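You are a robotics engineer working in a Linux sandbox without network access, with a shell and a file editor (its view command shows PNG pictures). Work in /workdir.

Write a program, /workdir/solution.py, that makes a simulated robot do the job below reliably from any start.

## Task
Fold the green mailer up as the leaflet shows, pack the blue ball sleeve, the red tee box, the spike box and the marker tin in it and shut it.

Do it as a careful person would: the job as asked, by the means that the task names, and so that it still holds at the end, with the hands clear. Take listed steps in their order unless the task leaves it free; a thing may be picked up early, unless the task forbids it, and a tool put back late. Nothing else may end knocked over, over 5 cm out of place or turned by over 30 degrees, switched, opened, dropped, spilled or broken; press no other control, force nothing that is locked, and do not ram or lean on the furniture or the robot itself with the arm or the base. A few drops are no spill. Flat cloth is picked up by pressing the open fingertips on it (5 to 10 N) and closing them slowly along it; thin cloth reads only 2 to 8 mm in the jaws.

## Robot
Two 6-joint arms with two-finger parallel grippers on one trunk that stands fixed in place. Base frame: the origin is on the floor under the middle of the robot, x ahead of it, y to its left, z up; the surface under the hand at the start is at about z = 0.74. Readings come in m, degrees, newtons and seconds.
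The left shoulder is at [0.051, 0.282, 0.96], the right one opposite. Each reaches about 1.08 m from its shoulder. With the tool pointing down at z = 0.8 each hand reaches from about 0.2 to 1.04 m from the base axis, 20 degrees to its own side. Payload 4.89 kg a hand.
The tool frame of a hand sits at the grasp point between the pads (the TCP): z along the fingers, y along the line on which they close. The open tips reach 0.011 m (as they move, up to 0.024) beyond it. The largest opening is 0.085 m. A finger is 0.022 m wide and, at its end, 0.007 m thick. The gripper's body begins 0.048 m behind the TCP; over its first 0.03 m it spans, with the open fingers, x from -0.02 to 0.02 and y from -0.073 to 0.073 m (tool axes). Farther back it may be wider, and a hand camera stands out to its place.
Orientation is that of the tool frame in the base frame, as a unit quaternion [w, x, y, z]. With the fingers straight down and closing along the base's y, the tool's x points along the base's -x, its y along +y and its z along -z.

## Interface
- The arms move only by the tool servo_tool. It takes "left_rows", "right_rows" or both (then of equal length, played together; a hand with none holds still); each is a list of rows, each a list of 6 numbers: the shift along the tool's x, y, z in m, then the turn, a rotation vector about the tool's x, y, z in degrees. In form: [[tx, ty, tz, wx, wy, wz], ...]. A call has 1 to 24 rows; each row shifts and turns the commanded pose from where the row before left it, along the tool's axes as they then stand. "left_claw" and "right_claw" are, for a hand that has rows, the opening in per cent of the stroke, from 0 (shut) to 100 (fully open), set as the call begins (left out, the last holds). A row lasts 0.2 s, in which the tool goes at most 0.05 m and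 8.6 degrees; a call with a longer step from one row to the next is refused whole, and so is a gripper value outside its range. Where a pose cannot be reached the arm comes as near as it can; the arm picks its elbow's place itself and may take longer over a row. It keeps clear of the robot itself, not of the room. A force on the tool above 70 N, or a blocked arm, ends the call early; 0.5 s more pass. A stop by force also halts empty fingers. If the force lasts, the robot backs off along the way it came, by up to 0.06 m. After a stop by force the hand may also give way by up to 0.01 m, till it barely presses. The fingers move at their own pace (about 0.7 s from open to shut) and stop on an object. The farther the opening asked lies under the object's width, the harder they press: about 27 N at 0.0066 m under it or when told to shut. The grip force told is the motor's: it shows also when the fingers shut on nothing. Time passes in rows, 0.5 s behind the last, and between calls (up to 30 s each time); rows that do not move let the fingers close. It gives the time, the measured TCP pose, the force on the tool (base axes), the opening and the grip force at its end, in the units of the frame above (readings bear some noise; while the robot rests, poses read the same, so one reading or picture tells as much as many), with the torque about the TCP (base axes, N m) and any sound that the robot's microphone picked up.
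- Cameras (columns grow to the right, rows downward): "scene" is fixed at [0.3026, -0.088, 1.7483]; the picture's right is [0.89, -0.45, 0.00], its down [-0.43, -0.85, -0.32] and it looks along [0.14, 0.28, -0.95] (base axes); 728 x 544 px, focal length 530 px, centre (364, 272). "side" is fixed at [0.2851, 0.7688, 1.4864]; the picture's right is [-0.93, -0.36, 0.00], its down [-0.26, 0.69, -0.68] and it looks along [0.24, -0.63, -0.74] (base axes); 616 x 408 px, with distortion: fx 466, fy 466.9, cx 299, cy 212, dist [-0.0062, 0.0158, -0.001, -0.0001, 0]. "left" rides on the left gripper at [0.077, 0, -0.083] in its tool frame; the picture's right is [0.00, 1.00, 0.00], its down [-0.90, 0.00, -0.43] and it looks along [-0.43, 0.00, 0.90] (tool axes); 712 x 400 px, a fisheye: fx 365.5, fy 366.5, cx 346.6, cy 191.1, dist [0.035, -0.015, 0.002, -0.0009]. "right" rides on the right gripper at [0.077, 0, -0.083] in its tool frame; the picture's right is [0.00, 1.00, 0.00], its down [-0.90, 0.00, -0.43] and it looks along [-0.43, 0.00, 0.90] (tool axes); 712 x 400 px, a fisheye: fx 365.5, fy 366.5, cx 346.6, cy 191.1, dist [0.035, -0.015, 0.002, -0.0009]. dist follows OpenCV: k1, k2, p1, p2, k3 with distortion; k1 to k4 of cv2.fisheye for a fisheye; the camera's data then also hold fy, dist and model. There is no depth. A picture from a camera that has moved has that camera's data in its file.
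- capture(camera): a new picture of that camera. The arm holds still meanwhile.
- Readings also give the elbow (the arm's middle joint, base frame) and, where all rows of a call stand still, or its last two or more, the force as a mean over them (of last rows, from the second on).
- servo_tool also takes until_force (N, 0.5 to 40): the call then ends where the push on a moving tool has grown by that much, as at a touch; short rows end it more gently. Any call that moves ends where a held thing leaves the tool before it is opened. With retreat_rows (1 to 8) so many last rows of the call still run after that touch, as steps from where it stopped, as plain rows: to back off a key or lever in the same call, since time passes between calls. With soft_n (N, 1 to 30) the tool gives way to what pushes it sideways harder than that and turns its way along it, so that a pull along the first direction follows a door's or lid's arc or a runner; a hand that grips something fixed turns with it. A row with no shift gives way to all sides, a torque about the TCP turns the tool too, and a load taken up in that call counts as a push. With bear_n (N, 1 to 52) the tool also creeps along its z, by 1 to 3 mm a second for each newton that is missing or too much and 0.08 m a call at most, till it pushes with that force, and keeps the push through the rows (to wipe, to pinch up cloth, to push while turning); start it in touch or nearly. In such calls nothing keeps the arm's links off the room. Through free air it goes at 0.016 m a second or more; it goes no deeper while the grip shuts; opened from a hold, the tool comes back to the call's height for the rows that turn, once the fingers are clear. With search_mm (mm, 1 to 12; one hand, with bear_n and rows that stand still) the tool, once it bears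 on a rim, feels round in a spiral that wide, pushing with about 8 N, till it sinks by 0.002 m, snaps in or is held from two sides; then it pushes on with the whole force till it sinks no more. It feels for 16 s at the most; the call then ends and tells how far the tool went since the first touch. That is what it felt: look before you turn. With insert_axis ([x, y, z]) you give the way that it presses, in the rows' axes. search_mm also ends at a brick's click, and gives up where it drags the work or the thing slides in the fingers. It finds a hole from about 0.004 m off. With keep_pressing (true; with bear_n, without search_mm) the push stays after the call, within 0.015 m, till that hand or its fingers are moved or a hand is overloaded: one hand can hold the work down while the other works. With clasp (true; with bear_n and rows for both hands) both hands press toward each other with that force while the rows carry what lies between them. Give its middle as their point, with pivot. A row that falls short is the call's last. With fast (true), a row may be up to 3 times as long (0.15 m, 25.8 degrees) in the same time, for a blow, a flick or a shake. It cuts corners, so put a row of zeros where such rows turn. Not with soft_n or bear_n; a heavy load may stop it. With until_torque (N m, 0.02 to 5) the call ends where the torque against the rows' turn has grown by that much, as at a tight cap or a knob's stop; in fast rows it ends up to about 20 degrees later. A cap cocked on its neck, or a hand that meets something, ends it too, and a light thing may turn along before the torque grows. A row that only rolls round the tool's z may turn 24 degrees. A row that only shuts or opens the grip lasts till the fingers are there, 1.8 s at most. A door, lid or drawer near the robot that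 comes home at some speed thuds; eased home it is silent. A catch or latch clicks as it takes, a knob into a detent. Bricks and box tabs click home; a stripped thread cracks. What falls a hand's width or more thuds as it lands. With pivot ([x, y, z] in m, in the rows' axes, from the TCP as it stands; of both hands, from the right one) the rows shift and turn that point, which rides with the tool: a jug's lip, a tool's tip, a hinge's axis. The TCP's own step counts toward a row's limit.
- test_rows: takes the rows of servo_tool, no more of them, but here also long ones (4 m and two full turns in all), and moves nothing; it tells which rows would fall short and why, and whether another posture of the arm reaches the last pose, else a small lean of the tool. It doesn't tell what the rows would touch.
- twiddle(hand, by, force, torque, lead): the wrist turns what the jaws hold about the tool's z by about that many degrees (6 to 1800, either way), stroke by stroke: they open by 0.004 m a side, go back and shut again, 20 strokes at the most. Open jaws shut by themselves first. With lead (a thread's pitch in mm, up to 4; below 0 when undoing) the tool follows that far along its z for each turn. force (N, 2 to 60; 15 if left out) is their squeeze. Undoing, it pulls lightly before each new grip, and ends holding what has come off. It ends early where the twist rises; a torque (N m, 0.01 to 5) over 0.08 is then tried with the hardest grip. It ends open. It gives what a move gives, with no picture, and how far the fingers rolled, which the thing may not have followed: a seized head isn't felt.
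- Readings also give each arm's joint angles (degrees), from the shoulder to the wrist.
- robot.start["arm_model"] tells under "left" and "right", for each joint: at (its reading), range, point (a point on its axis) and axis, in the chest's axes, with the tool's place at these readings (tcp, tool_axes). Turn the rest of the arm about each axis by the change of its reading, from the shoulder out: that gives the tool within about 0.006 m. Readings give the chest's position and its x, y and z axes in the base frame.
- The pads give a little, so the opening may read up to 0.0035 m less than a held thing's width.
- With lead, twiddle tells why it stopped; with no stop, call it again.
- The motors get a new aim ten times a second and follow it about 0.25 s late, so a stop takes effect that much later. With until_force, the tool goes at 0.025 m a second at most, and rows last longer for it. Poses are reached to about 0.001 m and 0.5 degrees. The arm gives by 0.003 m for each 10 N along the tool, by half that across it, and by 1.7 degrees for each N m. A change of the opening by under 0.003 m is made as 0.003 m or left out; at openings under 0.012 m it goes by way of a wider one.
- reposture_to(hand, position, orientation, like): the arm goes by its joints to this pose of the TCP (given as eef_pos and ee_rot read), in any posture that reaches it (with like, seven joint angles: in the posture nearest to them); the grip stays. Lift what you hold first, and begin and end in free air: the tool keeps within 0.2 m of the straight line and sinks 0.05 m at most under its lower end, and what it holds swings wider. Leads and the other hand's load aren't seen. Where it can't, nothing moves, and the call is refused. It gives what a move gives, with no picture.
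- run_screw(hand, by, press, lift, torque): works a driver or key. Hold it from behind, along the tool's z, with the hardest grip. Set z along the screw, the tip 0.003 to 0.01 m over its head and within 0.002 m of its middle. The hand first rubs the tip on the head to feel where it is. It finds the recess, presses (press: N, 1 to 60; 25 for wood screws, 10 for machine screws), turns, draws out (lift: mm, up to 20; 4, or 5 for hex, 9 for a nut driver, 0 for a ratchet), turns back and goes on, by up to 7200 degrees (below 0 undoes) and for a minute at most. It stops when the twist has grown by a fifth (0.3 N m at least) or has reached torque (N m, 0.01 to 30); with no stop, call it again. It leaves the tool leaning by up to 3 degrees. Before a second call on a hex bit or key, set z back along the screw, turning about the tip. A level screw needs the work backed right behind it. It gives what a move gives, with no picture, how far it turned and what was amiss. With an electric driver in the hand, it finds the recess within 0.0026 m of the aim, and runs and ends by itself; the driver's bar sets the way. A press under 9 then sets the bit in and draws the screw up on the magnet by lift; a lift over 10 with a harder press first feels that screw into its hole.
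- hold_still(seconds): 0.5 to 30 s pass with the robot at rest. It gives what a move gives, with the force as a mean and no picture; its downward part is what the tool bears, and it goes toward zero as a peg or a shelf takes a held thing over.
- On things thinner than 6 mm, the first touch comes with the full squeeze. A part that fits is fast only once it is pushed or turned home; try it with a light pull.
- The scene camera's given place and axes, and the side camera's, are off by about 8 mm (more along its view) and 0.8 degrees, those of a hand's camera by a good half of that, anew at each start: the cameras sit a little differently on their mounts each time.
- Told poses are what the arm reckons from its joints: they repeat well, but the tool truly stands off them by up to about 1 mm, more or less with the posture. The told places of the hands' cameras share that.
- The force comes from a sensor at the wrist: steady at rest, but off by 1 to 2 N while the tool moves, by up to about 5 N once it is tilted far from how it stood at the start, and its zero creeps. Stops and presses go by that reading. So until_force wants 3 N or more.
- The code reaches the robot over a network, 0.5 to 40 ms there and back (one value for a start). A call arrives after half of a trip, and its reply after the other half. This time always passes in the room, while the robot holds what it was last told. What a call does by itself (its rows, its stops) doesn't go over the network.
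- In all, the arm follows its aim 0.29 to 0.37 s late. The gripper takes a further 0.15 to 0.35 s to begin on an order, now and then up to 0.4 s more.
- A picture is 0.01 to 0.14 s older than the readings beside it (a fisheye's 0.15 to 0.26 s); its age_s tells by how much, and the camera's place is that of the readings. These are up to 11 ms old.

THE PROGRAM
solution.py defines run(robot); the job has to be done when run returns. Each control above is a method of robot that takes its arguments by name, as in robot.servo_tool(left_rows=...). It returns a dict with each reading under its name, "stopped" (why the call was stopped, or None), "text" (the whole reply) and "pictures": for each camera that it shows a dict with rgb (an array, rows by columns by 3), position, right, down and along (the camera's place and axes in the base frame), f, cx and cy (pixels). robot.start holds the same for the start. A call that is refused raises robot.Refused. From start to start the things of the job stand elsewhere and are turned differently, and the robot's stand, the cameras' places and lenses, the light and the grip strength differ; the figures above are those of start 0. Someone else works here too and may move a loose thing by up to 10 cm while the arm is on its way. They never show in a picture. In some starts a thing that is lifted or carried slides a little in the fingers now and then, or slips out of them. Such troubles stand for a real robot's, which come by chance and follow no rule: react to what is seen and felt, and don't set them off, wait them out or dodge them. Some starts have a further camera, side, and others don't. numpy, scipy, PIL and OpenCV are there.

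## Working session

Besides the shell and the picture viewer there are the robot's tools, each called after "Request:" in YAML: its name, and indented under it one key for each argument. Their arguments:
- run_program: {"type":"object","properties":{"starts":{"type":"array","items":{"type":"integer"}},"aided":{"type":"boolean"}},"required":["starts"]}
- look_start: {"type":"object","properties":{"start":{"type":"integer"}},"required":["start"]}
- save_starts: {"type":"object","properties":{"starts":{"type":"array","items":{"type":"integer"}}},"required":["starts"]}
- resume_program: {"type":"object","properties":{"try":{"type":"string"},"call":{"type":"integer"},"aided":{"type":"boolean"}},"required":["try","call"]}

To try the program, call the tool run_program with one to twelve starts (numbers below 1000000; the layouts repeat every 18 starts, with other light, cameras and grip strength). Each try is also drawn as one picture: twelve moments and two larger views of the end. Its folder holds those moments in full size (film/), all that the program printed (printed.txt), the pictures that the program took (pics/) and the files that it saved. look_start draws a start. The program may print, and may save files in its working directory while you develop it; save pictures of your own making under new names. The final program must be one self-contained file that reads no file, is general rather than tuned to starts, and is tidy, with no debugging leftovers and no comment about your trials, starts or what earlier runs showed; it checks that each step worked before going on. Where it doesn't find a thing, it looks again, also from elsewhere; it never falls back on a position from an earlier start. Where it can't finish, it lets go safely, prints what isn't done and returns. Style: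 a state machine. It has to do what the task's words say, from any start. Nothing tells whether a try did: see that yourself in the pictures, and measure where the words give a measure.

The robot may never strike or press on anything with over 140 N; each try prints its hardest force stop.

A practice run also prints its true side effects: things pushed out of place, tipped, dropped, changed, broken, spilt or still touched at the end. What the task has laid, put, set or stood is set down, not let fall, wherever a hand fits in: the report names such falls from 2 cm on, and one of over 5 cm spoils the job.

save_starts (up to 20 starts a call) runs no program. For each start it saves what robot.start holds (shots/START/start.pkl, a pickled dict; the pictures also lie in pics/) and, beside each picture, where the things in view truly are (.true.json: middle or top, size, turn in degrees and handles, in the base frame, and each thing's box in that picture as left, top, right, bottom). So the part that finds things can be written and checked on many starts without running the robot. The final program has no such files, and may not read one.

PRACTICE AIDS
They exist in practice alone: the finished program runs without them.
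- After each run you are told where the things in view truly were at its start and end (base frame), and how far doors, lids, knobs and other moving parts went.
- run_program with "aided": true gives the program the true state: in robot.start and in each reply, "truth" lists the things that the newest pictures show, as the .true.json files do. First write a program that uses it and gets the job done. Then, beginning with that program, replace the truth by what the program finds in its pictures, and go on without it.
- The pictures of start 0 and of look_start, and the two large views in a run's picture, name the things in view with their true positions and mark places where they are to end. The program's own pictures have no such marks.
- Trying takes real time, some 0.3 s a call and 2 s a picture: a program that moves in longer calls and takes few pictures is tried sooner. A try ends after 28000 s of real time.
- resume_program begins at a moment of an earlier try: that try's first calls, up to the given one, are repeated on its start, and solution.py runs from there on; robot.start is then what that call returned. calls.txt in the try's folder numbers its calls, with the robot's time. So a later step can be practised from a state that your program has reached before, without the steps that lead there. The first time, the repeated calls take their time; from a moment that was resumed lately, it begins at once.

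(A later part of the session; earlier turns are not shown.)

```bash
cd /workdir/dev; cat e22_ok.py
```

```text
SM=np.diag([-1.,1,1,1]); SY=np.diag([1.,-1,1,1])
def mir(s,X): return X if s>0 else SM@X@SY
def ang(b,k):
    for n,kk in SH.items():
        if kk==k: return b.truth['green mailer '+n]['now']
HN={1:'right',-1:'left'}
def go(b,s,P,w=None,**k):
    h=HN[s]; P=[P] if isinstance(P,np.ndarray) else P
    for i in range(4):
        st=b.move(**{h:[mir(s,X) for X in P],h[0]+'w':w},**k)
        if not st or 'held thing' not in st: return st
        P=P[-1:]
def itp(K,x): K=np.array(K,float); return [np.interp(x,K[:,0],K[:,j]) for j in range(1,K.shape[1])]
def flap_pose(A,n,uv,gap,lean,tw,cam):
    Tn=frames(A)[n]; p=(Tn@[uv[0],uv[1],-1.5-gap,1])[:3]; nn=-Tn[:3,2]; R=ori(cam,lean,tw)
    return tip(p+nn*(abs(nn@R[:,0])*11+abs(nn@R[:,1])*7),R)
EARK={1:[(-38,40,15,0),(-15,40,0,0),(10,36,-10,-15),(35,30,-30,-35),(60,24,-50,-60),(90,20,-60,-80),(160,20,-65,-90)],
      -1:[(-38,10,0,-45),(90,12,0,-60),(160,20,25,-90)]}
def ear3(b,s,f,upto=158):
    n='eBR' if f>0 else 'eFR'
    E=lambda e,gap=0:flap_pose({'B':88,'F':88,n:e},n,(137.5,f*(56.5+28)),gap,*itp(EARK[f],e))
    A=E(-34,10); pre=A.copy(); pre[:3,3]+=[30,0,25]; hi=pre.copy(); hi[:3,3]+=[20,0,70]
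    go(b,s,[hi,pre,A],0,step=49,tag=None)
    go(b,s,keys(E,[(-34,),(upto,)],16),tag='ear'); b.wait(8)
    P=keys(E,[(upto,0),(88,6)],5); Q=P[-1].copy(); Q[:3,3]+=[30,0,0]; Z=Q.copy(); Z[:3,3]+=[35,0,90]
    go(b,s,P+[Q,Z],step=49,tag='off')
def walls(b):
    thF,thB,N=157,155,20
    H=(28,-56.5)
    b.move(right=plane_pose(H,-90,[74,60],-3,True),left=tip([15,22,60],ori(160,35,135)),lw=0,rw=0,step=49,tag='go')
    press(b,'left',[15,22,3],ori(160,35,135),0,14)
    nick4(b,'right',H,-90,65,True,N=N); need(b,'F',15)
    def FP(a,s,lean): return plane_pose(H,-90,chain_pt([65],[a],s)[0],lean,True)
    def FE(a,drop): return plane_pose(H,-90,chain_pt([65],[a],65)[0]-[0,drop],0,True)
    b.move(right=[plane_pose(H,-90,[68,12],0,True)]+keys(FE,[(25,16),(90,14)],5)+keys(FP,[(90,51,0),(thF,53,0)],7),hold=0,tag='F'); b.wait(9)
    b.move(right=keys(FP,[(thF,53,0),(80,56,5)],6),tag='back')
    b.move(right=b.shift('right',[0,-10,80]),left=b.shift('left',[-30,30,110]),step=49); b.sync()
    R2=ori(-45,35,-45)
    b.move(left=[tip([-60,150,130],ori(-140)),plane_pose((-20,233),90,[67,130],-3,False)],right=[tip([60,50,130],R2),tip([0,185,130],R2)],step=49,tag='go')
    press(b,'right',[0,185,3],R2,0,14)
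    nick4(b,'left',(-20,233),90,60,False,N=N); need(b,'tuck',15)
    RR=ori(0,10,0); V=ori(180); u=-10; w=70
    b.move(right=[b.shift('right',[0,0,110]),tip([195,0,120],RR,w=85)],rw=85,left=[b.shift('left',[0,0,30]),tip([u,296-w/2,80],V,w=w)],lw=w,step=49,tag='go')
    press(b,'right',[195,0,3],RR,85,9)
    f=lambda a,dz:tip([u,233+60*np.cos(np.radians(a))+1.5-w/2,1.5+60*np.sin(np.radians(a))-dz],V,w=w)
    b.move(left=[tip([u,296-w/2,10],V,w=w)]+keys(f,[(20,12),(25,17),(85,25)],4),hold=0,tag='raise')
    b.move(left=tuck_pose(u,0,0,90),lw=0,hold=4,tag='pinch')
    TP=lambda *a,**k:tuck_pose(u,*a,**k)
    b.move(left=keys(TP,[(0,0,90),(15,6,90),(60,8,92),(105,6,95),(138,6,105)],4),hold=0,tag='swing')
    up(b,'right',120)
    RP=ori(0,15,0)
    WP=lambda a,gap=0:tip(pt({'B':a},'B',55,56.5+52,-1.5-gap),RP,at=(-11,7))
    Z=WP(135); Z[2,3]+=70
    b.move(right=[Z,WP(135,8)],rw=0,step=49,tag='over')
    b.move(right=keys(WP,[(135,8),(thB,0)],5),left=keys(TP,[(138,6,105),(thB-7,-13,108)],5),hold=0,tag='Bpress'); b.wait(9)
    b.move(right=keys(WP,[(thB,0),(135,8)],3)+[Z],left=keys(TP,[(thB-7,-13,108),(135,3,105)],3),tag='off')
    b.move(right=tip([195,0,120],RR,w=85),rw=85,step=49,tag=None)
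    press(b,'right',[195,0,3],RR,85,9)
    b.move(left=keys(TP,[(135,3,105),(92,2,105),(92,0,90)],4),hold=0,tag='d')
    b.move(lw=50,hold=3,tag='open')
    b.move(left=[b.shift('left',[0,0,60]),b.shift('left',[-190,0,60])],step=49,tag='up')
    b.cap('scene'); b.sync(); need(b,'B',70); need(b,'F',70)
def ears(b):
    ear3(b,-1,1); ear3(b,-1,-1)
    up(b,'right',120)
    hold_on(b,'left',[-195,0],ori(180,10,180),85,9); b.sync()
    ear3(b,1,1); ear3(b,1,-1)
    R=ori(0); P=lambda v,z:tip([20,v,z],R)
    b.move(right=[P(-100,110),P(-100,52)],step=49,tag=None)
    b.move(right=P(-58-7+2.5,52),step=8,hold=1,tag='F up')
    b.move(right=[P(-100,52),P(-100,110),P(-100,280),P(140,280),P(140,215)],step=49,tag='F off')
    b.move(right=P(58+7-28,215),step=14,hold=1,tag='B up')
    b.move(right=[P(120,215),P(120,280),tip([150,-20,280],R)],step=49,tag='B off')
    b.last={}; b.cap('scene')
def VP(I,lam,w):
    R=ori(-90,lam,0); a=np.radians(lam)
    return tip([I[0]+w/2*np.cos(a),0,I[1]-w/2*np.sin(a)],R,w=w)
def Ipt(o,t,i,r,gap=0):
    q,a=chain_pt((67.5,7,65.5),(o,t,i),74.5+r); return q+gap*d2(a-90)+[100.5,0]
def Vkey(t,i,r=40,zo=29,uo=102.3):
    I=Ipt(90,t,i,r); d=np.array([uo,zo])-I
    return I,max(0,np.degrees(np.arctan2(-d[1],d[0]))),np.hypot(*d)
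def side(b,s):
    h=HN[s]; K='R' if s>0 else 'L'; b.watch=['t'+K,'i'+K]
    nick3(b,h,(s*175,0),0 if s>0 else 180,65.5,True,N=9,more=2)
    if s>0: b.move(left=b.shift('left',[0,0,1.5]),tag='ease')
    pass1(b,h,s)
    f=lambda o,t,i,lean,gap:CP(1,o,t,i,11,lean,gap)
    go(b,s,[f(46,0,30,25,22),f(46,0,30,25,0)]+keys(f,[(46,0,30,25,0),(90,4,38,5,0),(91,30,45,-8,0),(91,60,45,-15,0),(91,80,45,-18,0)],3),tag='p2')
    for k in range(4):
        z=b.tipnow(h)[2]
        if z<69.9: break
        b.move(**{h:b.shift(h,[0,0,-min(3,1.3*(z-69.3))])},tag='deeper')
    b.wait(2)
    go(b,s,keys(f,[(91,90,45,-18,0),(88,55,35,-5,2),(60,45,30,0,8),(45,40,30,0,25)],2),tag='p2off')
    t0,i0=48,33
    I,lam,w=Vkey(t0+5,i0+8)
    f=lambda o,t,i,l,gap:VP(Ipt(o,t,i,40,gap),l,w)
    up(b,h,130)
    go(b,s,[f(50,t0,i0,50,50),f(50,t0,i0,50,12)],w,step=49,tag='at')
    go(b,s,keys(f,[(50,t0,i0,50,12),(50,t0,i0,50,0),(70,t0+2,i0+2,46,0),(90,t0+5,i0+8,lam,0)],3),tag='in')
    for t,i,r,zo in ((68,47,40,29),(75,55,42,28),(80,64,46,25),(82,73,50,22),(82,82,52,20)):
        I,lam,w=Vkey(t,i,r,zo)
        go(b,s,VP(I,lam,w),w,tag='V%d,%d w%.0f'%(t,i,w))
    for w in (17,13,10): go(b,s,VP([102.2-w,19],0,w),w,hold=1,tag='w%d'%w)
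    go(b,s,VP([94,19],0,7),7,hold=2,tag='shut')
    go(b,s,VP([94,13],0,7),hold=1,step=2,tag='drag')
    b.cmd[h]=b.meas(h)
    b.move(**{h[0]+'w':14},hold=3,tag='open'); need(b,'o'+K,85)
def sides(b):
    R=ori(-135,12,-135)
    up(b,'left',110)
    b.move(left=[tip([-200,-90,110],ori(180)),tip([-40,-70,110],R),tip([-40,-1,110],R)],lw=0,right=[plane_pose((175,0),0,[72,110],-4,True)],step=49,tag='l')
    b.sync()
    press(b,'left',[-40,-1,3],R,0,7)
    side(b,1)
    up(b,'left',110)
    b.move(right=VP([92.7,35],0,9),tag=None); b.move(rw=0,hold=3,tag='grip')
    go(b,-1,[tip([120,-60,120],ori(-20)),plane_pose((175,0),0,[72,110],-4,True)],0,step=49,tag='go')
    side(b,-1)
    up(b,'left',130)
    b.last={}; b.cap('scene')
def lidback(b):
    M2=T(Rz(-90),[490,170,740]); X=b.cur('right'); b.move(left=tip([-200,-20,300],ori(180)),step=49,tag=None)
    b.move(right=inv(b.M)@M2@X,step=20,tag='slide'); b.M=M2; b.log('slid',[])
    TP=lambda lid,th,s=55:tuck_pose(-30,89,lid,th,s)
    b.move(left=[TP(0,92,125),TP(0,92)],lw=60,step=49,tag='over')
    b.move(lw=0,hold=4,tag='pinch')
    b.move(left=keys(TP,[(0,92),(-51,133)],8),tag='lidback'); b.wait(6)
    b.move(left=keys(TP,[(-51,133),(-24,117)],4),tag='ease')
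    b.move(lw=40,hold=3,tag='open')
    b.move(left=[TP(-24,117,110)],tag='off')
    RH=ori(180,28,180)
    b.move(left=[tip([-200,-20,280],ori(180)),tip([-102,0,120],RH)],lw=0,step=49,tag=None)
    b.move(left=[tip([-103,0,75],RH)],tag=None); b.move(left=tip([-103,0,66],RH),step=3,hold=1,tag='top press')
    b.move(rw=30,hold=3,tag=None); b.move(right=[b.shift('right',[0,0,45]),b.shift('right',[20,-25,100])],tag=None)
    b.last={}; b.cap('scene')

def holder(b):
    RH=ori(180,28,180); w=56
    b.move(left=[tip([-200,-20,280],ori(180)),tip([-104,-14,120],RH,w=w)],lw=w,step=49,tag=None)
    b.move(left=[tip([-103,-14,78],RH,w=w)],tag=None); b.move(left=tip([-103,-14,66],RH,w=w),step=3,hold=1,tag='top press')
    b.move(rw=30,hold=3,tag=None); b.move(right=[b.shift('right',[0,-20,0]),b.shift('right',[0,-20,45]),b.shift('right',[20,-45,100])],tag='off')
    b.last={}; b.cap('scene')
GOODS={'blue ball sleeve':(46,46,15,0,(0,0,3)),'spike box':(56,26,14,-90,(-14,-19,3)),'marker tin':(48,20,12,-90,(26,-19,3)),'red tee box':(40,22,7,0,(-34,-15,33))}
def pack(b):
    for n,(wd,ht,grip,cam,to) in GOODS.items():
        b.sync()
        t=b.truth[n]; p=(inv(b.M)@np.append(np.array(t['centre'])*1000,1))[:3]; yaw=t['yaw']-np.degrees(np.arctan2(b.M[1,0],b.M[0,0]))
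        print(n,t['size'],p,yaw)
        long=yaw+(0 if t['size'][0]>=t['size'][1] else 90)
        c=long+(90 if cam else 0); c=(c+150)%180-150
        if 'tin' in n: c=-90
        R=ori(c); z=9+ht-grip
        b.move(right=[tip([230,-70,140],b.cur('right')[:3,:3]),tip([230,-70,140],R,w=wd),tip([p[0],p[1],140],R,w=wd),tip([p[0],p[1],z],R,w=wd)],rw=wd+18,step=49,tag='at '+n)
        b.move(rw=wd-8,hold=3,tag='grip')
        R2=ori(cam); z=to[2]+ht-grip
        b.move(right=[b.shift('right',[0,0,30]),tip([p[0]+20,-70,125],R,w=wd)],step=45,tag='lift')
        b.move(right=[tip([200,-70,125],R2,w=wd),tip([to[0],-30,125],R2,w=wd)],step=45,tag='carry')
        b.move(right=[tip([to[0],min(to[1],-8),100],R2,w=wd),tip([to[0],to[1],z+25],R2,w=wd),tip([to[0],to[1],z+6],R2,w=wd)],step=30,tag='over')
        R=R2
        b.move(right=tip([to[0],to[1],z-3],R,w=wd),step=3,until_force=4,tag='down')
        b.move(rw=wd+5,hold=3,tag='open'); b.move(right=[tip([to[0],to[1],65],R,w=wd),tip([to[0],-22,110],R,w=wd)],tag='up')
        if 'sleeve' in n:
            R=ori(-90,3,-90)
            b.move(right=[tip([0,-38,100],R),tip([0,-38,34],R)],rw=0,step=40,tag='behind')
            b.move(right=tip([0,9-11+1,34],R),step=8,hold=1,tag='push')
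            b.move(right=[tip([0,-15,34],R),tip([0,-20,120],R)],tag=None)
        if 'spike' in n:
            b.move(right=[tip([28,-19,90],R),tip([28,-19,14],R)],rw=0,step=40,tag='beside')
            b.move(right=tip([-39+28+7,-19,14],R),step=8,hold=1,tag='push')
            b.move(right=[tip([6,-19,14],R),tip([6,-21,120],R)],tag=None)
        t=b.truth[n]; print('  ->',(inv(b.M)@np.append(np.array(t['centre'])*1000,1))[:3],t['yaw'],t.get('tilt'))
    b.move(right=tip([220,-20,200],ori(0)),left=tip([-140,-20,160],ori(180,25,180)),step=49,tag='clear'); b.last={}; b.cap('scene')
WINGK=[(-12,35,55,0),(20,32,40,-5),(45,28,25,-15),(70,25,5,-30),(95,25,-15,-40),(120,30,-30,-45),(140,40,-35,-45),(165,50,-40,-45)]
def wing(b,s,upto):
    def TP(sl): 
        X=tuck_pose(-10,89,-24,117,sl); X[:3,:3]=X[:3,:3]@Ry(-25); return X@np.eye(4)
    G=lambda sl:SM@TP(sl)@SY
    A=G(50); Z=A@T(p=[0,0,-70]); hi=Z.copy(); hi[0,3]+=120
    go(b,-s,[tip([200,-20,280],ori(0)),hi,Z,A],60,step=49,tag='tuck'); b.move(**{HN[-s][0]+'w':0},hold=4,tag='pinch')
    n='wR'; E=lambda e,gap=0:flap_pose({'B':89,'lid':-24,n:e},n,(132,191),gap,*itp(WINGK,e))
    P=E(-8,8); pre=P.copy(); pre[:3,3]+=[45,0,15]; hi=pre.copy(); hi[:3,3]+=[20,0,50]
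    go(b,s,[hi,pre,P],0,step=49,tag=None)
    go(b,s,keys(E,[(-8,),(upto,)],16),tag='wing'); b.wait(8)
    P=keys(E,[(upto,0),(88,6)],5); Q=P[-1].copy(); Q[:3,3]+=[50,0,10]
    go(b,s,P+[Q,tip([220,-20,240],ori(0))],step=49,tag='off')
    b.move(**{HN[-s][0]+'w':40},hold=3,tag='open')
    go(b,-s,[Z,tip([220,-20,280],ori(0))],step=49,tag='away')
def CL(lid,tau,lean,w,r=36,gap=0,u=0):
    q,a=chain_pt((66.5,110,60),(89,lid,tau),176.5+r); q=q+gap*d2(a-90)
    corner=7*np.clip((190+lean-a)/20,0,1)
    return tip([u,56.5+q[0],q[1]],ori(180,lean,-90),at=(0,-(w/2+corner)*YS),w=w)
YS=np.sign(ori(180)[1,1])
def V2(lid,tau,lean,w):
    C=hinge_pt((66.5,110),(90,lid)); al=90+lid; at=al+tau
    r1,r2=np.linalg.solve(np.array([-d2(at),-d2(al)]).T,w*d2(lean)-1.5*d2(al-90)+1.5*d2(at-90))
    q=C+r1*d2(at)+1.5*d2(at-90)+w/2*d2(lean)
    return tip([0,56.5+q[0],q[1]],ori(180,lean,-90),w=w),r1,r2
def RP(lid,r,lean,w):
    q,a=chain_pt((66.5,110),(90,lid),66.5+r)
    return tip([0,56.5+q[0],q[1]],ori(180,lean,-90),at=(0,YS*w/2),w=w)
def shut(b):
    w=38; f=lambda lid,tau,lean,gap:CL(lid,tau,lean,w,gap=gap)
    A=f(-24,52,0,18); Z=A.copy(); Z[2,3]+=60
    b.move(left=[tip([-150,60,300],ori(180)),Z,A],lw=w-2,step=49,tag='at')
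    b.move(left=keys(f,[(-24,52,0,18),(-24,52,0,0),(0,95,0,0)],4),tag='first')
    f=lambda *a:V2(*a,w)[0]
    K=[(15,112,0),(30,120,0),(45,124,8),(57,124,17),(67,123,24)]
    b.move(left=f(*K[0]),step=10,tag='V')
    for k0,k1 in zip(K[:-1],K[1:]): b.move(left=keys(f,[k0,k1],3),tag=str(k1))
    r=110-V2(*K[-1],w)[2]
    for lid,lean,ww in ((73,22,41),(79,16,48),(85,10,62),(92,8,66)): b.move(left=RP(lid,r,lean,ww),lw=ww,step=3,tag='open%d'%ww)
    b.cap('side')
    b.wait(5)
    up(b,'left',160); b.last={}; b.cap('scene'); b.wait(5); b.cap('side')
    R=ori(180); b.move(lw=0,hold=3); need(b,'lid',70)
    b.move(left=[tip([0,-40,110],R),tip([0,-40,80],R)],tag=None); b.move(left=tip([0,-40,64],R),step=3,hold=2,tag='seat'); b.wait(5)
    up(b,'left',150); b.last={}; b.cap('scene'); b.wait(10); b.cap('left')
def run(robot):
    b=Bot(robot); b.strict=True; b.cap('scene'); b.sync()
    for f in (holder,pack,lambda b:wing(b,1,160),lambda b:wing(b,-1,160),shut)[0:]:
        print('=====',f.__name__,b.n); b.sync(); f(b); b.cap('side')
```

```bash
cd /workdir/dev; cat geo.py cam.py feas.py mock.py e23.py mont.py film.py mk.sh; cat /workdir/start0/pics/000_scene.true.json 2>/dev/null | head -5; cat /workdir/shots/0/pics/000_scene.true.json | head -c 5000
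```

```text
import numpy as np, pickle, json, cv2
exec(open('/workdir/dev/lib.py').read()); exec(open('/workdir/dev/model.py').read())
def boxpts(x,y,z,step=4):
    g=[np.linspace(a,b,max(2,int(abs(b-a)/step)+1)) for a,b in (x,y,z)]
    G=np.stack(np.meshgrid(*g,indexing='ij'),-1); m=np.zeros(G.shape[:3],bool)
    m[[0,-1]]=1;m[:,[0,-1]]=1;m[:,:,[0,-1]]=1
    return G[m]
def bar(a,b,r,hx):
    a=np.array(a,float);b=np.array(b,float);L=np.linalg.norm(b-a);d=(b-a)/L;n=np.array([-d[1],d[0]])
    P=boxpts((-hx,hx),(-r,r),(-r*.7,L+r*.7),5); q=a+P[:,1:2]*n+P[:,2:3]*d
    return np.c_[P[:,0],q]
def cyl(r,z0,z1,step=8):
    a=np.linspace(0,2*np.pi,int(2*np.pi*r/step),endpoint=False)
    return np.array([[r*np.cos(t),r*np.sin(t),z] for z in np.arange(z0,z1+1,step) for t in a])
_H={}
def hand(w):
    """dict part -> points in tool frame"""
    w=round(w)
    if w in _H: return _H[w]
    yf=w/2+7.5; zf=reach(w)-44.5; q=np.radians(46*(1-w/85)-7); de=(30.6+31.7*np.cos(q),54.9-138.4+31.7*np.sin(q))
    pad=boxpts((-11,11),(w/2,w/2+7),(zf+7,zf+44.5),3.5)
    link=np.vstack([bar((yf,zf),(yf+18,zf-6.5),6,13.5),bar((w/2+8,zf+16),(yf+6,zf),4,11),bar((yf+18,zf-6.5),de,5.5,13),bar((30.6,-83.5),de,6,13),bar((13.2,-77.5),(yf,zf),5,19.5)])
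    body=np.vstack([cyl(37.5,-142,-104),boxpts((-30,30),(-42,42),(-104,-76),6),boxpts((-19,19),(-20,20),(-76,-64),6)])
    c=boxpts((-21,21),(-21,21),(-24,2),6)@Ry(-25.5).T+[77,0,-83]
    cam=np.vstack([c,boxpts((35,85),(-6,6),(-118,-104),6)])
    m=np.array([1,-1,1])
    _H[w]={'pad+':pad,'pad-':pad*m,'link':np.vstack([link,link*m]),'body':np.vstack([body,cyl(45,-290,-142,12)]),'cam':cam}
    return _H[w]
def panel_dist(P,Tn,poly):
    Q=(P-Tn[:3,3])@Tn[:3,:3]; poly=np.array(poly,float); e=np.roll(poly,-1,0)-poly
    n=np.c_[e[:,1],-e[:,0]]; n/=np.linalg.norm(n,axis=1)[:,None]
    d=((Q[:,None,:2]-poly)*n).sum(-1).max(1); h=abs(Q[:,2])-1.5
    return np.where((d<0)&(h<0),np.maximum(d,h),np.hypot(np.maximum(d,0),np.maximum(h,0)))
def clear(X,w,A,lim=12,skip=()):
    out={};F=frames(A)
    for part,P in hand(w).items():
        P=P@X[:3,:3].T+X[:3,3]
        for n in PANELS:
            if n in skip: continue
            d=panel_dist(P,F[n],PANELS[n][3]).min()
            if d<lim: out[part+':'+n]=round(d,1)
        if P[:,2].min()<lim: out[part+':table']=round(P[:,2].min(),1)
    return out
def handhand(X,w,Y,v):
    from scipy.spatial import cKDTree
    P=np.vstack(list(hand(w).values()))@X[:3,:3].T+X[:3,3];Q=np.vstack(list(hand(v).values()))@Y[:3,:3].T+Y[:3,3]
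    return cKDTree(P).query(Q[::2])[0].min()
def draw(A,hands,views=((0,0),(90,0),(0,90),(35,30)),sc=1.0,c=(0,0,90),size=(460,400)):
    ims=[]
    for az,el in views:
        R=Rz(az); r=R@[1,0,0]; f=R@Rx(-el)@[0,1,0]; up=np.cross(r,f)
        pr=lambda P:np.c_[size[0]/2+sc*(P-c)@r,size[1]/2-sc*(P-c)@up].astype(np.int32)
        im=np.full((size[1],size[0],3),255,np.uint8)
        for (X,w),col in zip(hands,((200,0,0),(0,0,200),(200,120,0),(120,0,200))):
            for p in pr(np.vstack(list(hand(w).values()))@X[:3,:3].T+X[:3,3]):
                if 0<=p[0]<size[0] and 0<=p[1]<size[1]: im[p[1],p[0]]=col
        for n,Tn in frames(A).items():
            P=np.array([[u,v,0] for u,v in PANELS[n][3]])@Tn[:3,:3].T+Tn[:3,3]
            cv2.polylines(im,[pr(P)],True,(0,140,0),1,cv2.LINE_AA)
        ims.append(im)
    return np.hstack(ims)
# ---- arm
_S=pickle.load(open('/workdir/shots/4/start.pkl','rb'))['arm_model']
def arm_fk(h,q):
    m=_S[h]; G=np.eye(4); pts=[];ax=[]
    for i in range(7):
        p=np.array(m['point'][i])*1000+[0,0,960]; a=np.array(m['axis'][i])
        pts.append((G@np.append(p,1))[:3]); ax.append(G[:3,:3]@a)
        if i==2: continue
        R=rot(a,q[i]-m['at'][i]+1e-12); G=G@T(R,p-R@p)
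    return G@T(np.array(m['tool_axes']).T,np.array(m['tcp'])*1000+[0,0,960]),np.array(pts),np.array(ax)
def arm_ik(h,X):
    """joint angles in the start's posture, or None"""
    s=1 if h=='left' else -1
    z=X[:3,2]; W=X[:3,3]-242.1*z; d=W[:2]-[60,420*s]; r=np.hypot(*d)
    if r<135: return None
    az=np.arctan2(d[1],d[0])+s*np.arcsin(134/r)
    e=np.array([np.cos(az),np.sin(az),0]); n=np.array([-e[1],e[0],0])
    a=np.cross(z,n); a=a/np.linalg.norm(a)
    P=W-100*a; x=(P-[60,420*s,0])@e; y=P[2]-960; D=np.hypot(x,y)
    c=(D*D-425**2-392.2**2)/(2*425*392.2)
    if abs(c)>1: return None
    el=np.arccos(c); sh=np.arctan2(x,y)-np.arctan2(392.2*np.sin(el),425+392.2*np.cos(el))
    w1=np.degrees(sh+el-np.arctan2(-a[2],a@e))
    w2=90+s*np.degrees(np.arcsin(z@n))
    q=np.array([-s*np.degrees(az),np.degrees(sh),0,np.degrees(el),w1,w2,0])
    Y=arm_fk(h,q)[0]; D=Y[:3,:3].T@X[:3,:3]; q[6]=-s*np.degrees(np.arctan2(D[1,0],D[0,0]))
    return q
if __name__=='__main__':
    for h in HANDS:
        for q in ([10,20,0,90,100,70,30],[35.8,34.3,0,112.6,153,81.6,-53.7],[2.7,34.3,0,61,59.2,88.4,-87.8]):
            X=arm_fk(h,q)[0]; print(h,q,arm_ik(h,X))
    from PIL import Image
    Image.fromarray(draw(dict(B=90,F=90,eBL=90,eFL=90,oL=90,tL=60,iL=60),[(tip([-50,0,45],ori(-90),w=55),55),(tip([195,0,3],ori(0,10,0)),0)])).save('/workdir/v/a.png')
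import numpy as np, json, cv2
from PIL import Image
def load(path):
    c=json.load(open(path[:-4]+'.json'))
    for k in ('position','right','down','along','dist'):
        if k in c: c[k]=np.array(c[k],float)
    c['rgb']=np.array(Image.open(path).convert('RGB'))
    return c
def project(c,P):
    P=np.asarray(P,float)
    Q=(P-c['position'])@np.array([c['right'],c['down'],c['along']]).T
    x,y,z=Q[...,0],Q[...,1],Q[...,2]
    m=c.get('model')
    if m=='fisheye':
        r=np.hypot(x,y)+1e-12; th=np.arctan2(r,z); k=c['dist']; t2=th*th
        d=th*(1+t2*(k[0]+t2*(k[1]+t2*(k[2]+t2*k[3]))))
        a,b=x/r*d,y/r*d
    else:
        a,b=x/z,y/z
        if m=='radial':
            k1,k2,p1,p2,k3=c['dist']; r2=a*a+b*b; g=1+r2*(k1+r2*(k2+r2*k3))
            a,b=a*g+2*p1*a*b+p2*(r2+2*a*a), b*g+p1*(r2+2*b*b)+2*p2*a*b
    return np.stack([c['cx']+c['f']*a,c['cy']+c.get('fy',c['f'])*b],-1)
import sys
exec(open('mock.py').read()); exec(open('e22.py').read())
need=lambda *a:None
import io,contextlib
m=Mock(4); b=Bot(m); m.bot=b; b.sync=lambda:None
TAGS={}
_mv=b.move
def mv(*a,**k):
    TAGS[m.n+1]=k.get('tag'); return _mv(*a,**k)
b.move=mv
for n,f in [('walls',walls),('ears',ears),('sides',sides),('lidback',lidback),('pack',pack),('wR',lambda b:wing(b,1,160)),('wL',lambda b:wing(b,-1,160)),('shut',shut)]:
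    m.stage=n
    with contextlib.redirect_stdout(io.StringIO()): f(b)
def margins(h,X):
    s=1 if h=='left' else -1
    z=X[:,:3,2]; W=X[:,:3,3]-242.1*z; d=W[:,:2]-[60,420*s]; r=np.hypot(*d.T)
    az=np.arctan2(d[:,1],d[:,0])+s*np.arcsin(np.clip(134/r,0,1))
    e=np.c_[np.cos(az),np.sin(az),0*az]; n=np.c_[-e[:,1],e[:,0],0*az]
    a=np.cross(z,n); a/=np.linalg.norm(a,axis=1)[:,None]
    P=W-100*a; D=np.hypot(((P-[60,420*s,0])*e).sum(1),P[:,2]-960)
    roll=np.degrees(np.arctan2((X[:,:3,1]*a).sum(1),-(X[:,:3,0]*a).sum(1)))
    return r,D,roll
REC={}
for n,X,w,M,st in m.rec:
    if n<2: continue
    for h in HANDS: REC.setdefault((st,h),[]).append((n,inv(M)@X[h]))
def worst(st,x,y,yaw):
    M=T(Rz(yaw),[x,y,740]); o=[]
    for h in HANDS:
        n=np.array([k for k,X in REC[st,h]]); X=M@np.array([X for k,X in REC[st,h]])
        r,D,roll=margins(h,X)
        for nm,v in (('near',r-250),('far',810-D),('roll',(172-abs(roll))*3)): o.append((v.min(),h[0]+nm,TAGS.get(n[v.argmin()]),n[v.argmin()]))
    return min(o,key=lambda t:t[0])
if __name__=='__main__':
  for st in ('walls','ears','sides','wR','wL','shut'):
    for yaw in (-75,-90,-105,-120,-135):
        print(st,yaw)
        for y in (300,240,180,120):
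            print('   y%d'%y,*['%4.0f %-5s %-3d|'%(w[0],w[1],w[3]) for w in (worst(st,x,y,yaw) for x in (360,420,480,540,600,660,720))])
"""dry run: records every pose, checks IK and hand-hand distance"""
import sys
exec(open('off.py').read())
class Mock:
    def __init__(s,st):
        s.start=pickle.load(open('/workdir/shots/%d/start.pkl'%st,'rb')); s.t=0; s.n=0; s.rec=[]
        tr={}
        import glob
        for f in glob.glob('/workdir/shots/%d/pics/*.true.json'%st):
            j=json.load(open(f)); 
            for t in (j if isinstance(j,list) else j.get('things',[])): tr[t['name']]=t
        s.start['truth']=list(tr.values()); s.tr=s.start['truth']
        s.X={h:T(quat_R(s.start[h+'_ee_rot']),np.array(s.start[h+'_eef_pos'])*1000) for h in HANDS}; s.w={h:85 for h in HANDS}
    def rep(s):
        r=dict(t=s.t,stopped=None,text='',truth=[],pictures={c:None for c in ('scene','side','left','right')})
        for h in HANDS:
            q=Rot.from_matrix(s.X[h][:3,:3]).as_quat(); r[h+'_ee_rot']=[q[3],*q[:3]]; r[h+'_eef_pos']=s.X[h][:3,3]/1000
            r[h+'_contact_force']=[30,30,0] if 0 else [0,0,0]; r[h+'_gripper_width']=s.w[h]/1000; r[h+'_finger_force']=0
        return r
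    def servo_tool(s,**k):
        n=max(len(k.get(h+'_rows',[])) for h in HANDS); s.n+=1
        for h in HANDS:
            if h+'_claw' in k: s.w[h]=k[h+'_claw']*.85
        for i in range(n):
            for h in HANDS:
                if h+'_rows' in k:
                    r=np.array(k[h+'_rows'][i]); assert np.linalg.norm(r[:3])<=.05 and np.linalg.norm(r[3:])<=8.6
                    s.X[h]=s.X[h]@T(Rot.from_rotvec(r[3:],degrees=True).as_matrix(),r[:3]*1000)
            s.rec.append((s.n,dict(s.X),dict(s.w),s.bot.M.copy(),s.stage))
        s.t+=n*.2+.5; return s.rep()
    def hold_still(s,seconds): s.t+=seconds; s.n+=1; return s.rep()
    def capture(s,camera): s.n+=1; return s.rep()
def snap(b,tag,cams):
    for c in cams:
        r=b.robot.capture(camera=c); b.note(r)
        pickle.dump(dict(tag=tag,cam=c,pic=r['pictures'][c],truth=dict(b.truth),r={k:v for k,v in b.r.items() if k not in('pictures',)}),open('%s_%s.pkl'%(tag,c),'wb'))
def run(robot):
    b=Bot(robot)
    c=b.M@[0,70,0,1]; W=inv(b.M)@T(p=[c[0],c[1],740])
    V=[(tip([-30,110,300],ori(180,15,180)),tip([-40,-260,300],ori(200,15,200))),
       (tip([40,200,220],ori(90,10,90)),tip([40,-130,220],ori(-90,10,-90))),
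       (tip([-30,330,260],ori(140,15,140)),tip([-20,-40,200],ori(180,15,180))),
       (tip([-40,0,170],ori(170,15,170)),tip([0,-340,260],ori(-120,15,-120)))]
    for i,(l,r) in enumerate(V):
        b.move(left=W@l,right=W@r,lw=85,rw=85,step=49,tag='view'); snap(b,'v%d'%i,['left','right','scene'])
    b.sync()
    R=ori(-135) if start_no()%18 not in (9,15) else ori(-90)
    w=85 if start_no()<18 else 60
    b.move(left=tip([0,70,40],R,w=w),lw=w,step=49,tag=None); press(b,'left',[0,70,3],R,w,4)
    X=b.cur('left')
    for d,a,st in (((-30,0),0,15),((-30,0),12,15),((-50,0),25,15),((-50,10),10,30)):
        D=T(p=(d[0],d[1]+70,0))@T(Rz(a))@T(p=(0,-70,0))
        b.move(left=D@X,step=st,turn=4,tag='drag'); print('   want',D[:2,3],a)
    b.move(left=b.shift('left',[0,0,-4]),tag='harder'); X[2,3]-=4
    D=T(p=(-50,80,0))@T(Rz(25))@T(p=(0,-70,0)); b.move(left=D@X,turn=4,tag='drag'); print('   want',D[:2,3],25)
    up(b,'left',60); b.cap('scene'); b.sync()
    RH=ori(150,25,150); w=30
    H=(28,-56.5)
    b.move(right=plane_pose(H,-90,[74,60],-3,True),left=tip([20,30,60],RH,w=w),lw=w,rw=0,step=49,tag='go')
    press(b,'left',[20,30,3],RH,w,11)
    nick4(b,'right',H,-90,65,True,N=20)
    snap(b,'nick',['left','right','scene'])
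import sys,glob,numpy as np,cv2
from PIL import Image
# usage: mont.py run [first] [last] [cols]
run=sorted(glob.glob('/workdir/runs/*'))[-1] if sys.argv[1]=='-' else glob.glob('/workdir/runs/%03d_*'%int(sys.argv[1]))[0]
fs=[f for f in sorted(glob.glob(run+'/pics/*.png'),key=lambda f:int(f.split('/')[-1].split('_')[0])) if not f.split('/')[-1].startswith('000')]
a=int(sys.argv[2]) if len(sys.argv)>2 else 0; b=int(sys.argv[3]) if len(sys.argv)>3 else 999
cols=int(sys.argv[4]) if len(sys.argv)>4 else 3
fs=fs[a:b]; W,H=(600,338) if cols>2 else (712,400)
ims=[]
for f in fs:
    im=Image.open(f).convert('RGB')
    im=np.array(im.resize((W,H),Image.LANCZOS)); cv2.putText(im,f.split('/')[-1][:-4],(3,16),0,0.55,(255,0,0),2); ims.append(im)
while len(ims)%cols: ims.append(np.zeros_like(ims[0]))
Image.fromarray(np.vstack([np.hstack(ims[i:i+cols]) for i in range(0,len(ims),cols)])).save('/workdir/v/a.png'); print(run,len(fs))
import sys,glob,numpy as np,cv2
from PIL import Image
run=sorted(glob.glob('/workdir/runs/*'))[-1] if sys.argv[1]=='-' else glob.glob('/workdir/runs/%03d_*'%int(sys.argv[1]))[0]
fs=sorted(glob.glob(run+'/film/*.png'))
box=tuple(map(int,sys.argv[2].split(','))) if len(sys.argv)>2 else None
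ims=[]
for f in fs:
    im=Image.open(f).convert('RGB')
    if box: im=im.crop(box)
    im=np.array(im.resize((400,int(400*im.size[1]/im.size[0])),Image.LANCZOS)); cv2.putText(im,f.split('/')[-1][:-4],(3,16),0,0.55,(255,0,0),2); ims.append(im)
Image.fromarray(np.vstack([np.hstack(ims[i:i+4]) for i in range(0,len(ims),4)])).save('/workdir/v/a.png')
#!/bin/bash
cat /workdir/dev/lib.py "$@" > /workdir/solution.py; python3 -m py_compile /workdir/solution.py
echo 'print("\n"*0,end="")' >/dev/null
{"time_s": 0.0, "things": [{"name": "green mailer", "centre": [0.405, 0.245, 0.741], "size": [0.201, 0.113, 0.003], "yaw": -118.0, "tilt": 0, "foot_top_z": [0.74, 0.743], "box": [304, 220, 365, 316]}, {"name": "blue ball sleeve", "centre": [0.54, -0.038, 0.772], "size": [0.135, 0.046, 0.046], "yaw": -6.0, "tilt": 0, "foot_top_z": [0.749, 0.795], "box": [428, 333, 509, 386]}, {"name": "green mailer inside", "top": [0.408, 0.243, 0.743], "size": [0.157, 0.086], "yaw": -118.0}, {"name": "red tee box", "centre": [0.531, -0.115, 0.76], "size": [0.082, 0.04, 0.022], "yaw": -6.0, "tilt": 0, "foot_top_z": [0.749, 0.771], "box": [458, 382, 510, 420]}, {"name": "spike box", "centre": [0.478, -0.187, 0.762], "size": [0.056, 0.04, 0.026], "yaw": -6.0, "tilt": 0, "foot_top_z": [0.749, 0.775], "box": [459, 435, 496, 469]}, {"name": "marker tin", "centre": [0.568, -0.197, 0.759], "size": [0.048, 0.048, 0.02], "yaw": -6.0, "tilt": 0, "foot_top_z": [0.749, 0.769]}, {"name": "prize goods board", "centre": [0.531, -0.115, 0.744], "size": [0.16, 0.22, 0.009], "yaw": -6.0, "tilt": 0, "foot_top_z": [0.74, 0.749], "box": [419, 332, 533, 477]}, {"name": "green mailer right lid wing", "centre": [0.509, 0.06, 0.741], "handles": [[0.507, 0.033, 0.741]], "moves": "turns", "axis": [-0.89, 0.47, 0.0], "pivot": [0.519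, 0.083, 0.741], "now": 0.0, "shut_open": [90.0, 0.0], "box": [399, 311, 450, 341]}, {"name": "green mailer left lid wing", "centre": [0.616, 0.263, 0.741], "handles": [[0.637, 0.28, 0.741]], "moves": "turns", "axis": [0.89, -0.47, 0.0], "pivot": [0.603, 0.242, 0.741], "now": 0.0, "shut_open": [90.0, 0.0], "box": [398, 201, 446, 227]}, {"name": "green mailer left back ear", "centre": [0.54, 0.312, 0.741], "handles": [[0.546, 0.331, 0.741]], "moves": "turns", "axis": [0.89, -0.47, 0.0], "pivot": [0.53, 0.289, 0.741], "now": 0.0, "shut_open": [90.0, 0.0], "box": [366, 200, 396, 223]}, {"name": "green mailer lid", "centre": [0.563, 0.162, 0.741], "moves": "turns", "axis": [-0.47, -0.89, 0.0], "pivot": [0.514, 0.187, 0.741], "now": -0.0, "shut_open": [90.0, 0.0], "box": [397, 226, 454, 313]}, {"name": "green mailer back wall", "centre": [0.484, 0.203, 0.741], "moves": "turns", "axis": [-0.47, -0.89, 0.0], "pivot": [0.455, 0.218, 0.741], "now": -0.0, "shut_open": [90.0, 0.0], "box": [363, 222, 398, 316]}, {"name": "green mailer tuck flap", "centre": [0.638, 0.122, 0.741], "handles": [[0.657, 0.112, 0.741]], "moves": "turns", "axis": [-0.47, -0.89, 0.0], "pivot": [0.611, 0.136, 0.741], "now": -0.0, "shut_open": [90.0, 0.0], "box": [450, 229, 484, 310]}, {"name": "green mailer right back ear", "centre": [0.426, 0.095, 0.741], "handles": [[0.414, 0.08, 0.741]], "moves": "turns", "axis": [-0.89, 0.47, 0.0], "pivot": [0.44, 0.116, 0.741], "now": 0.0, "shut_open": [90.0, 0.0], "box": [364, 314, 396, 342]}, {"name": "green mailer left outer wall", "centre": [0.467, 0.364, 0.741], "moves": "turns", "axis": [0.89, -0.47, 0.0], "pivot": [0.452, 0.334, 0.741], "now": -0.0, "shut_open": [90.0, 0.0], "box": [309, 191, 365, 221]}, {"name": "green mailer left wall top", "centre": [0.484, 0.396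, 0.741], "moves": "turns", "axis": [0.89, -0.47, 0.0], "pivot": [0.483, 0.393, 0.741], "now": 0.0, "shut_open": [90.0, 0.0], "box": [312, 188, 363, 192]}]}
```

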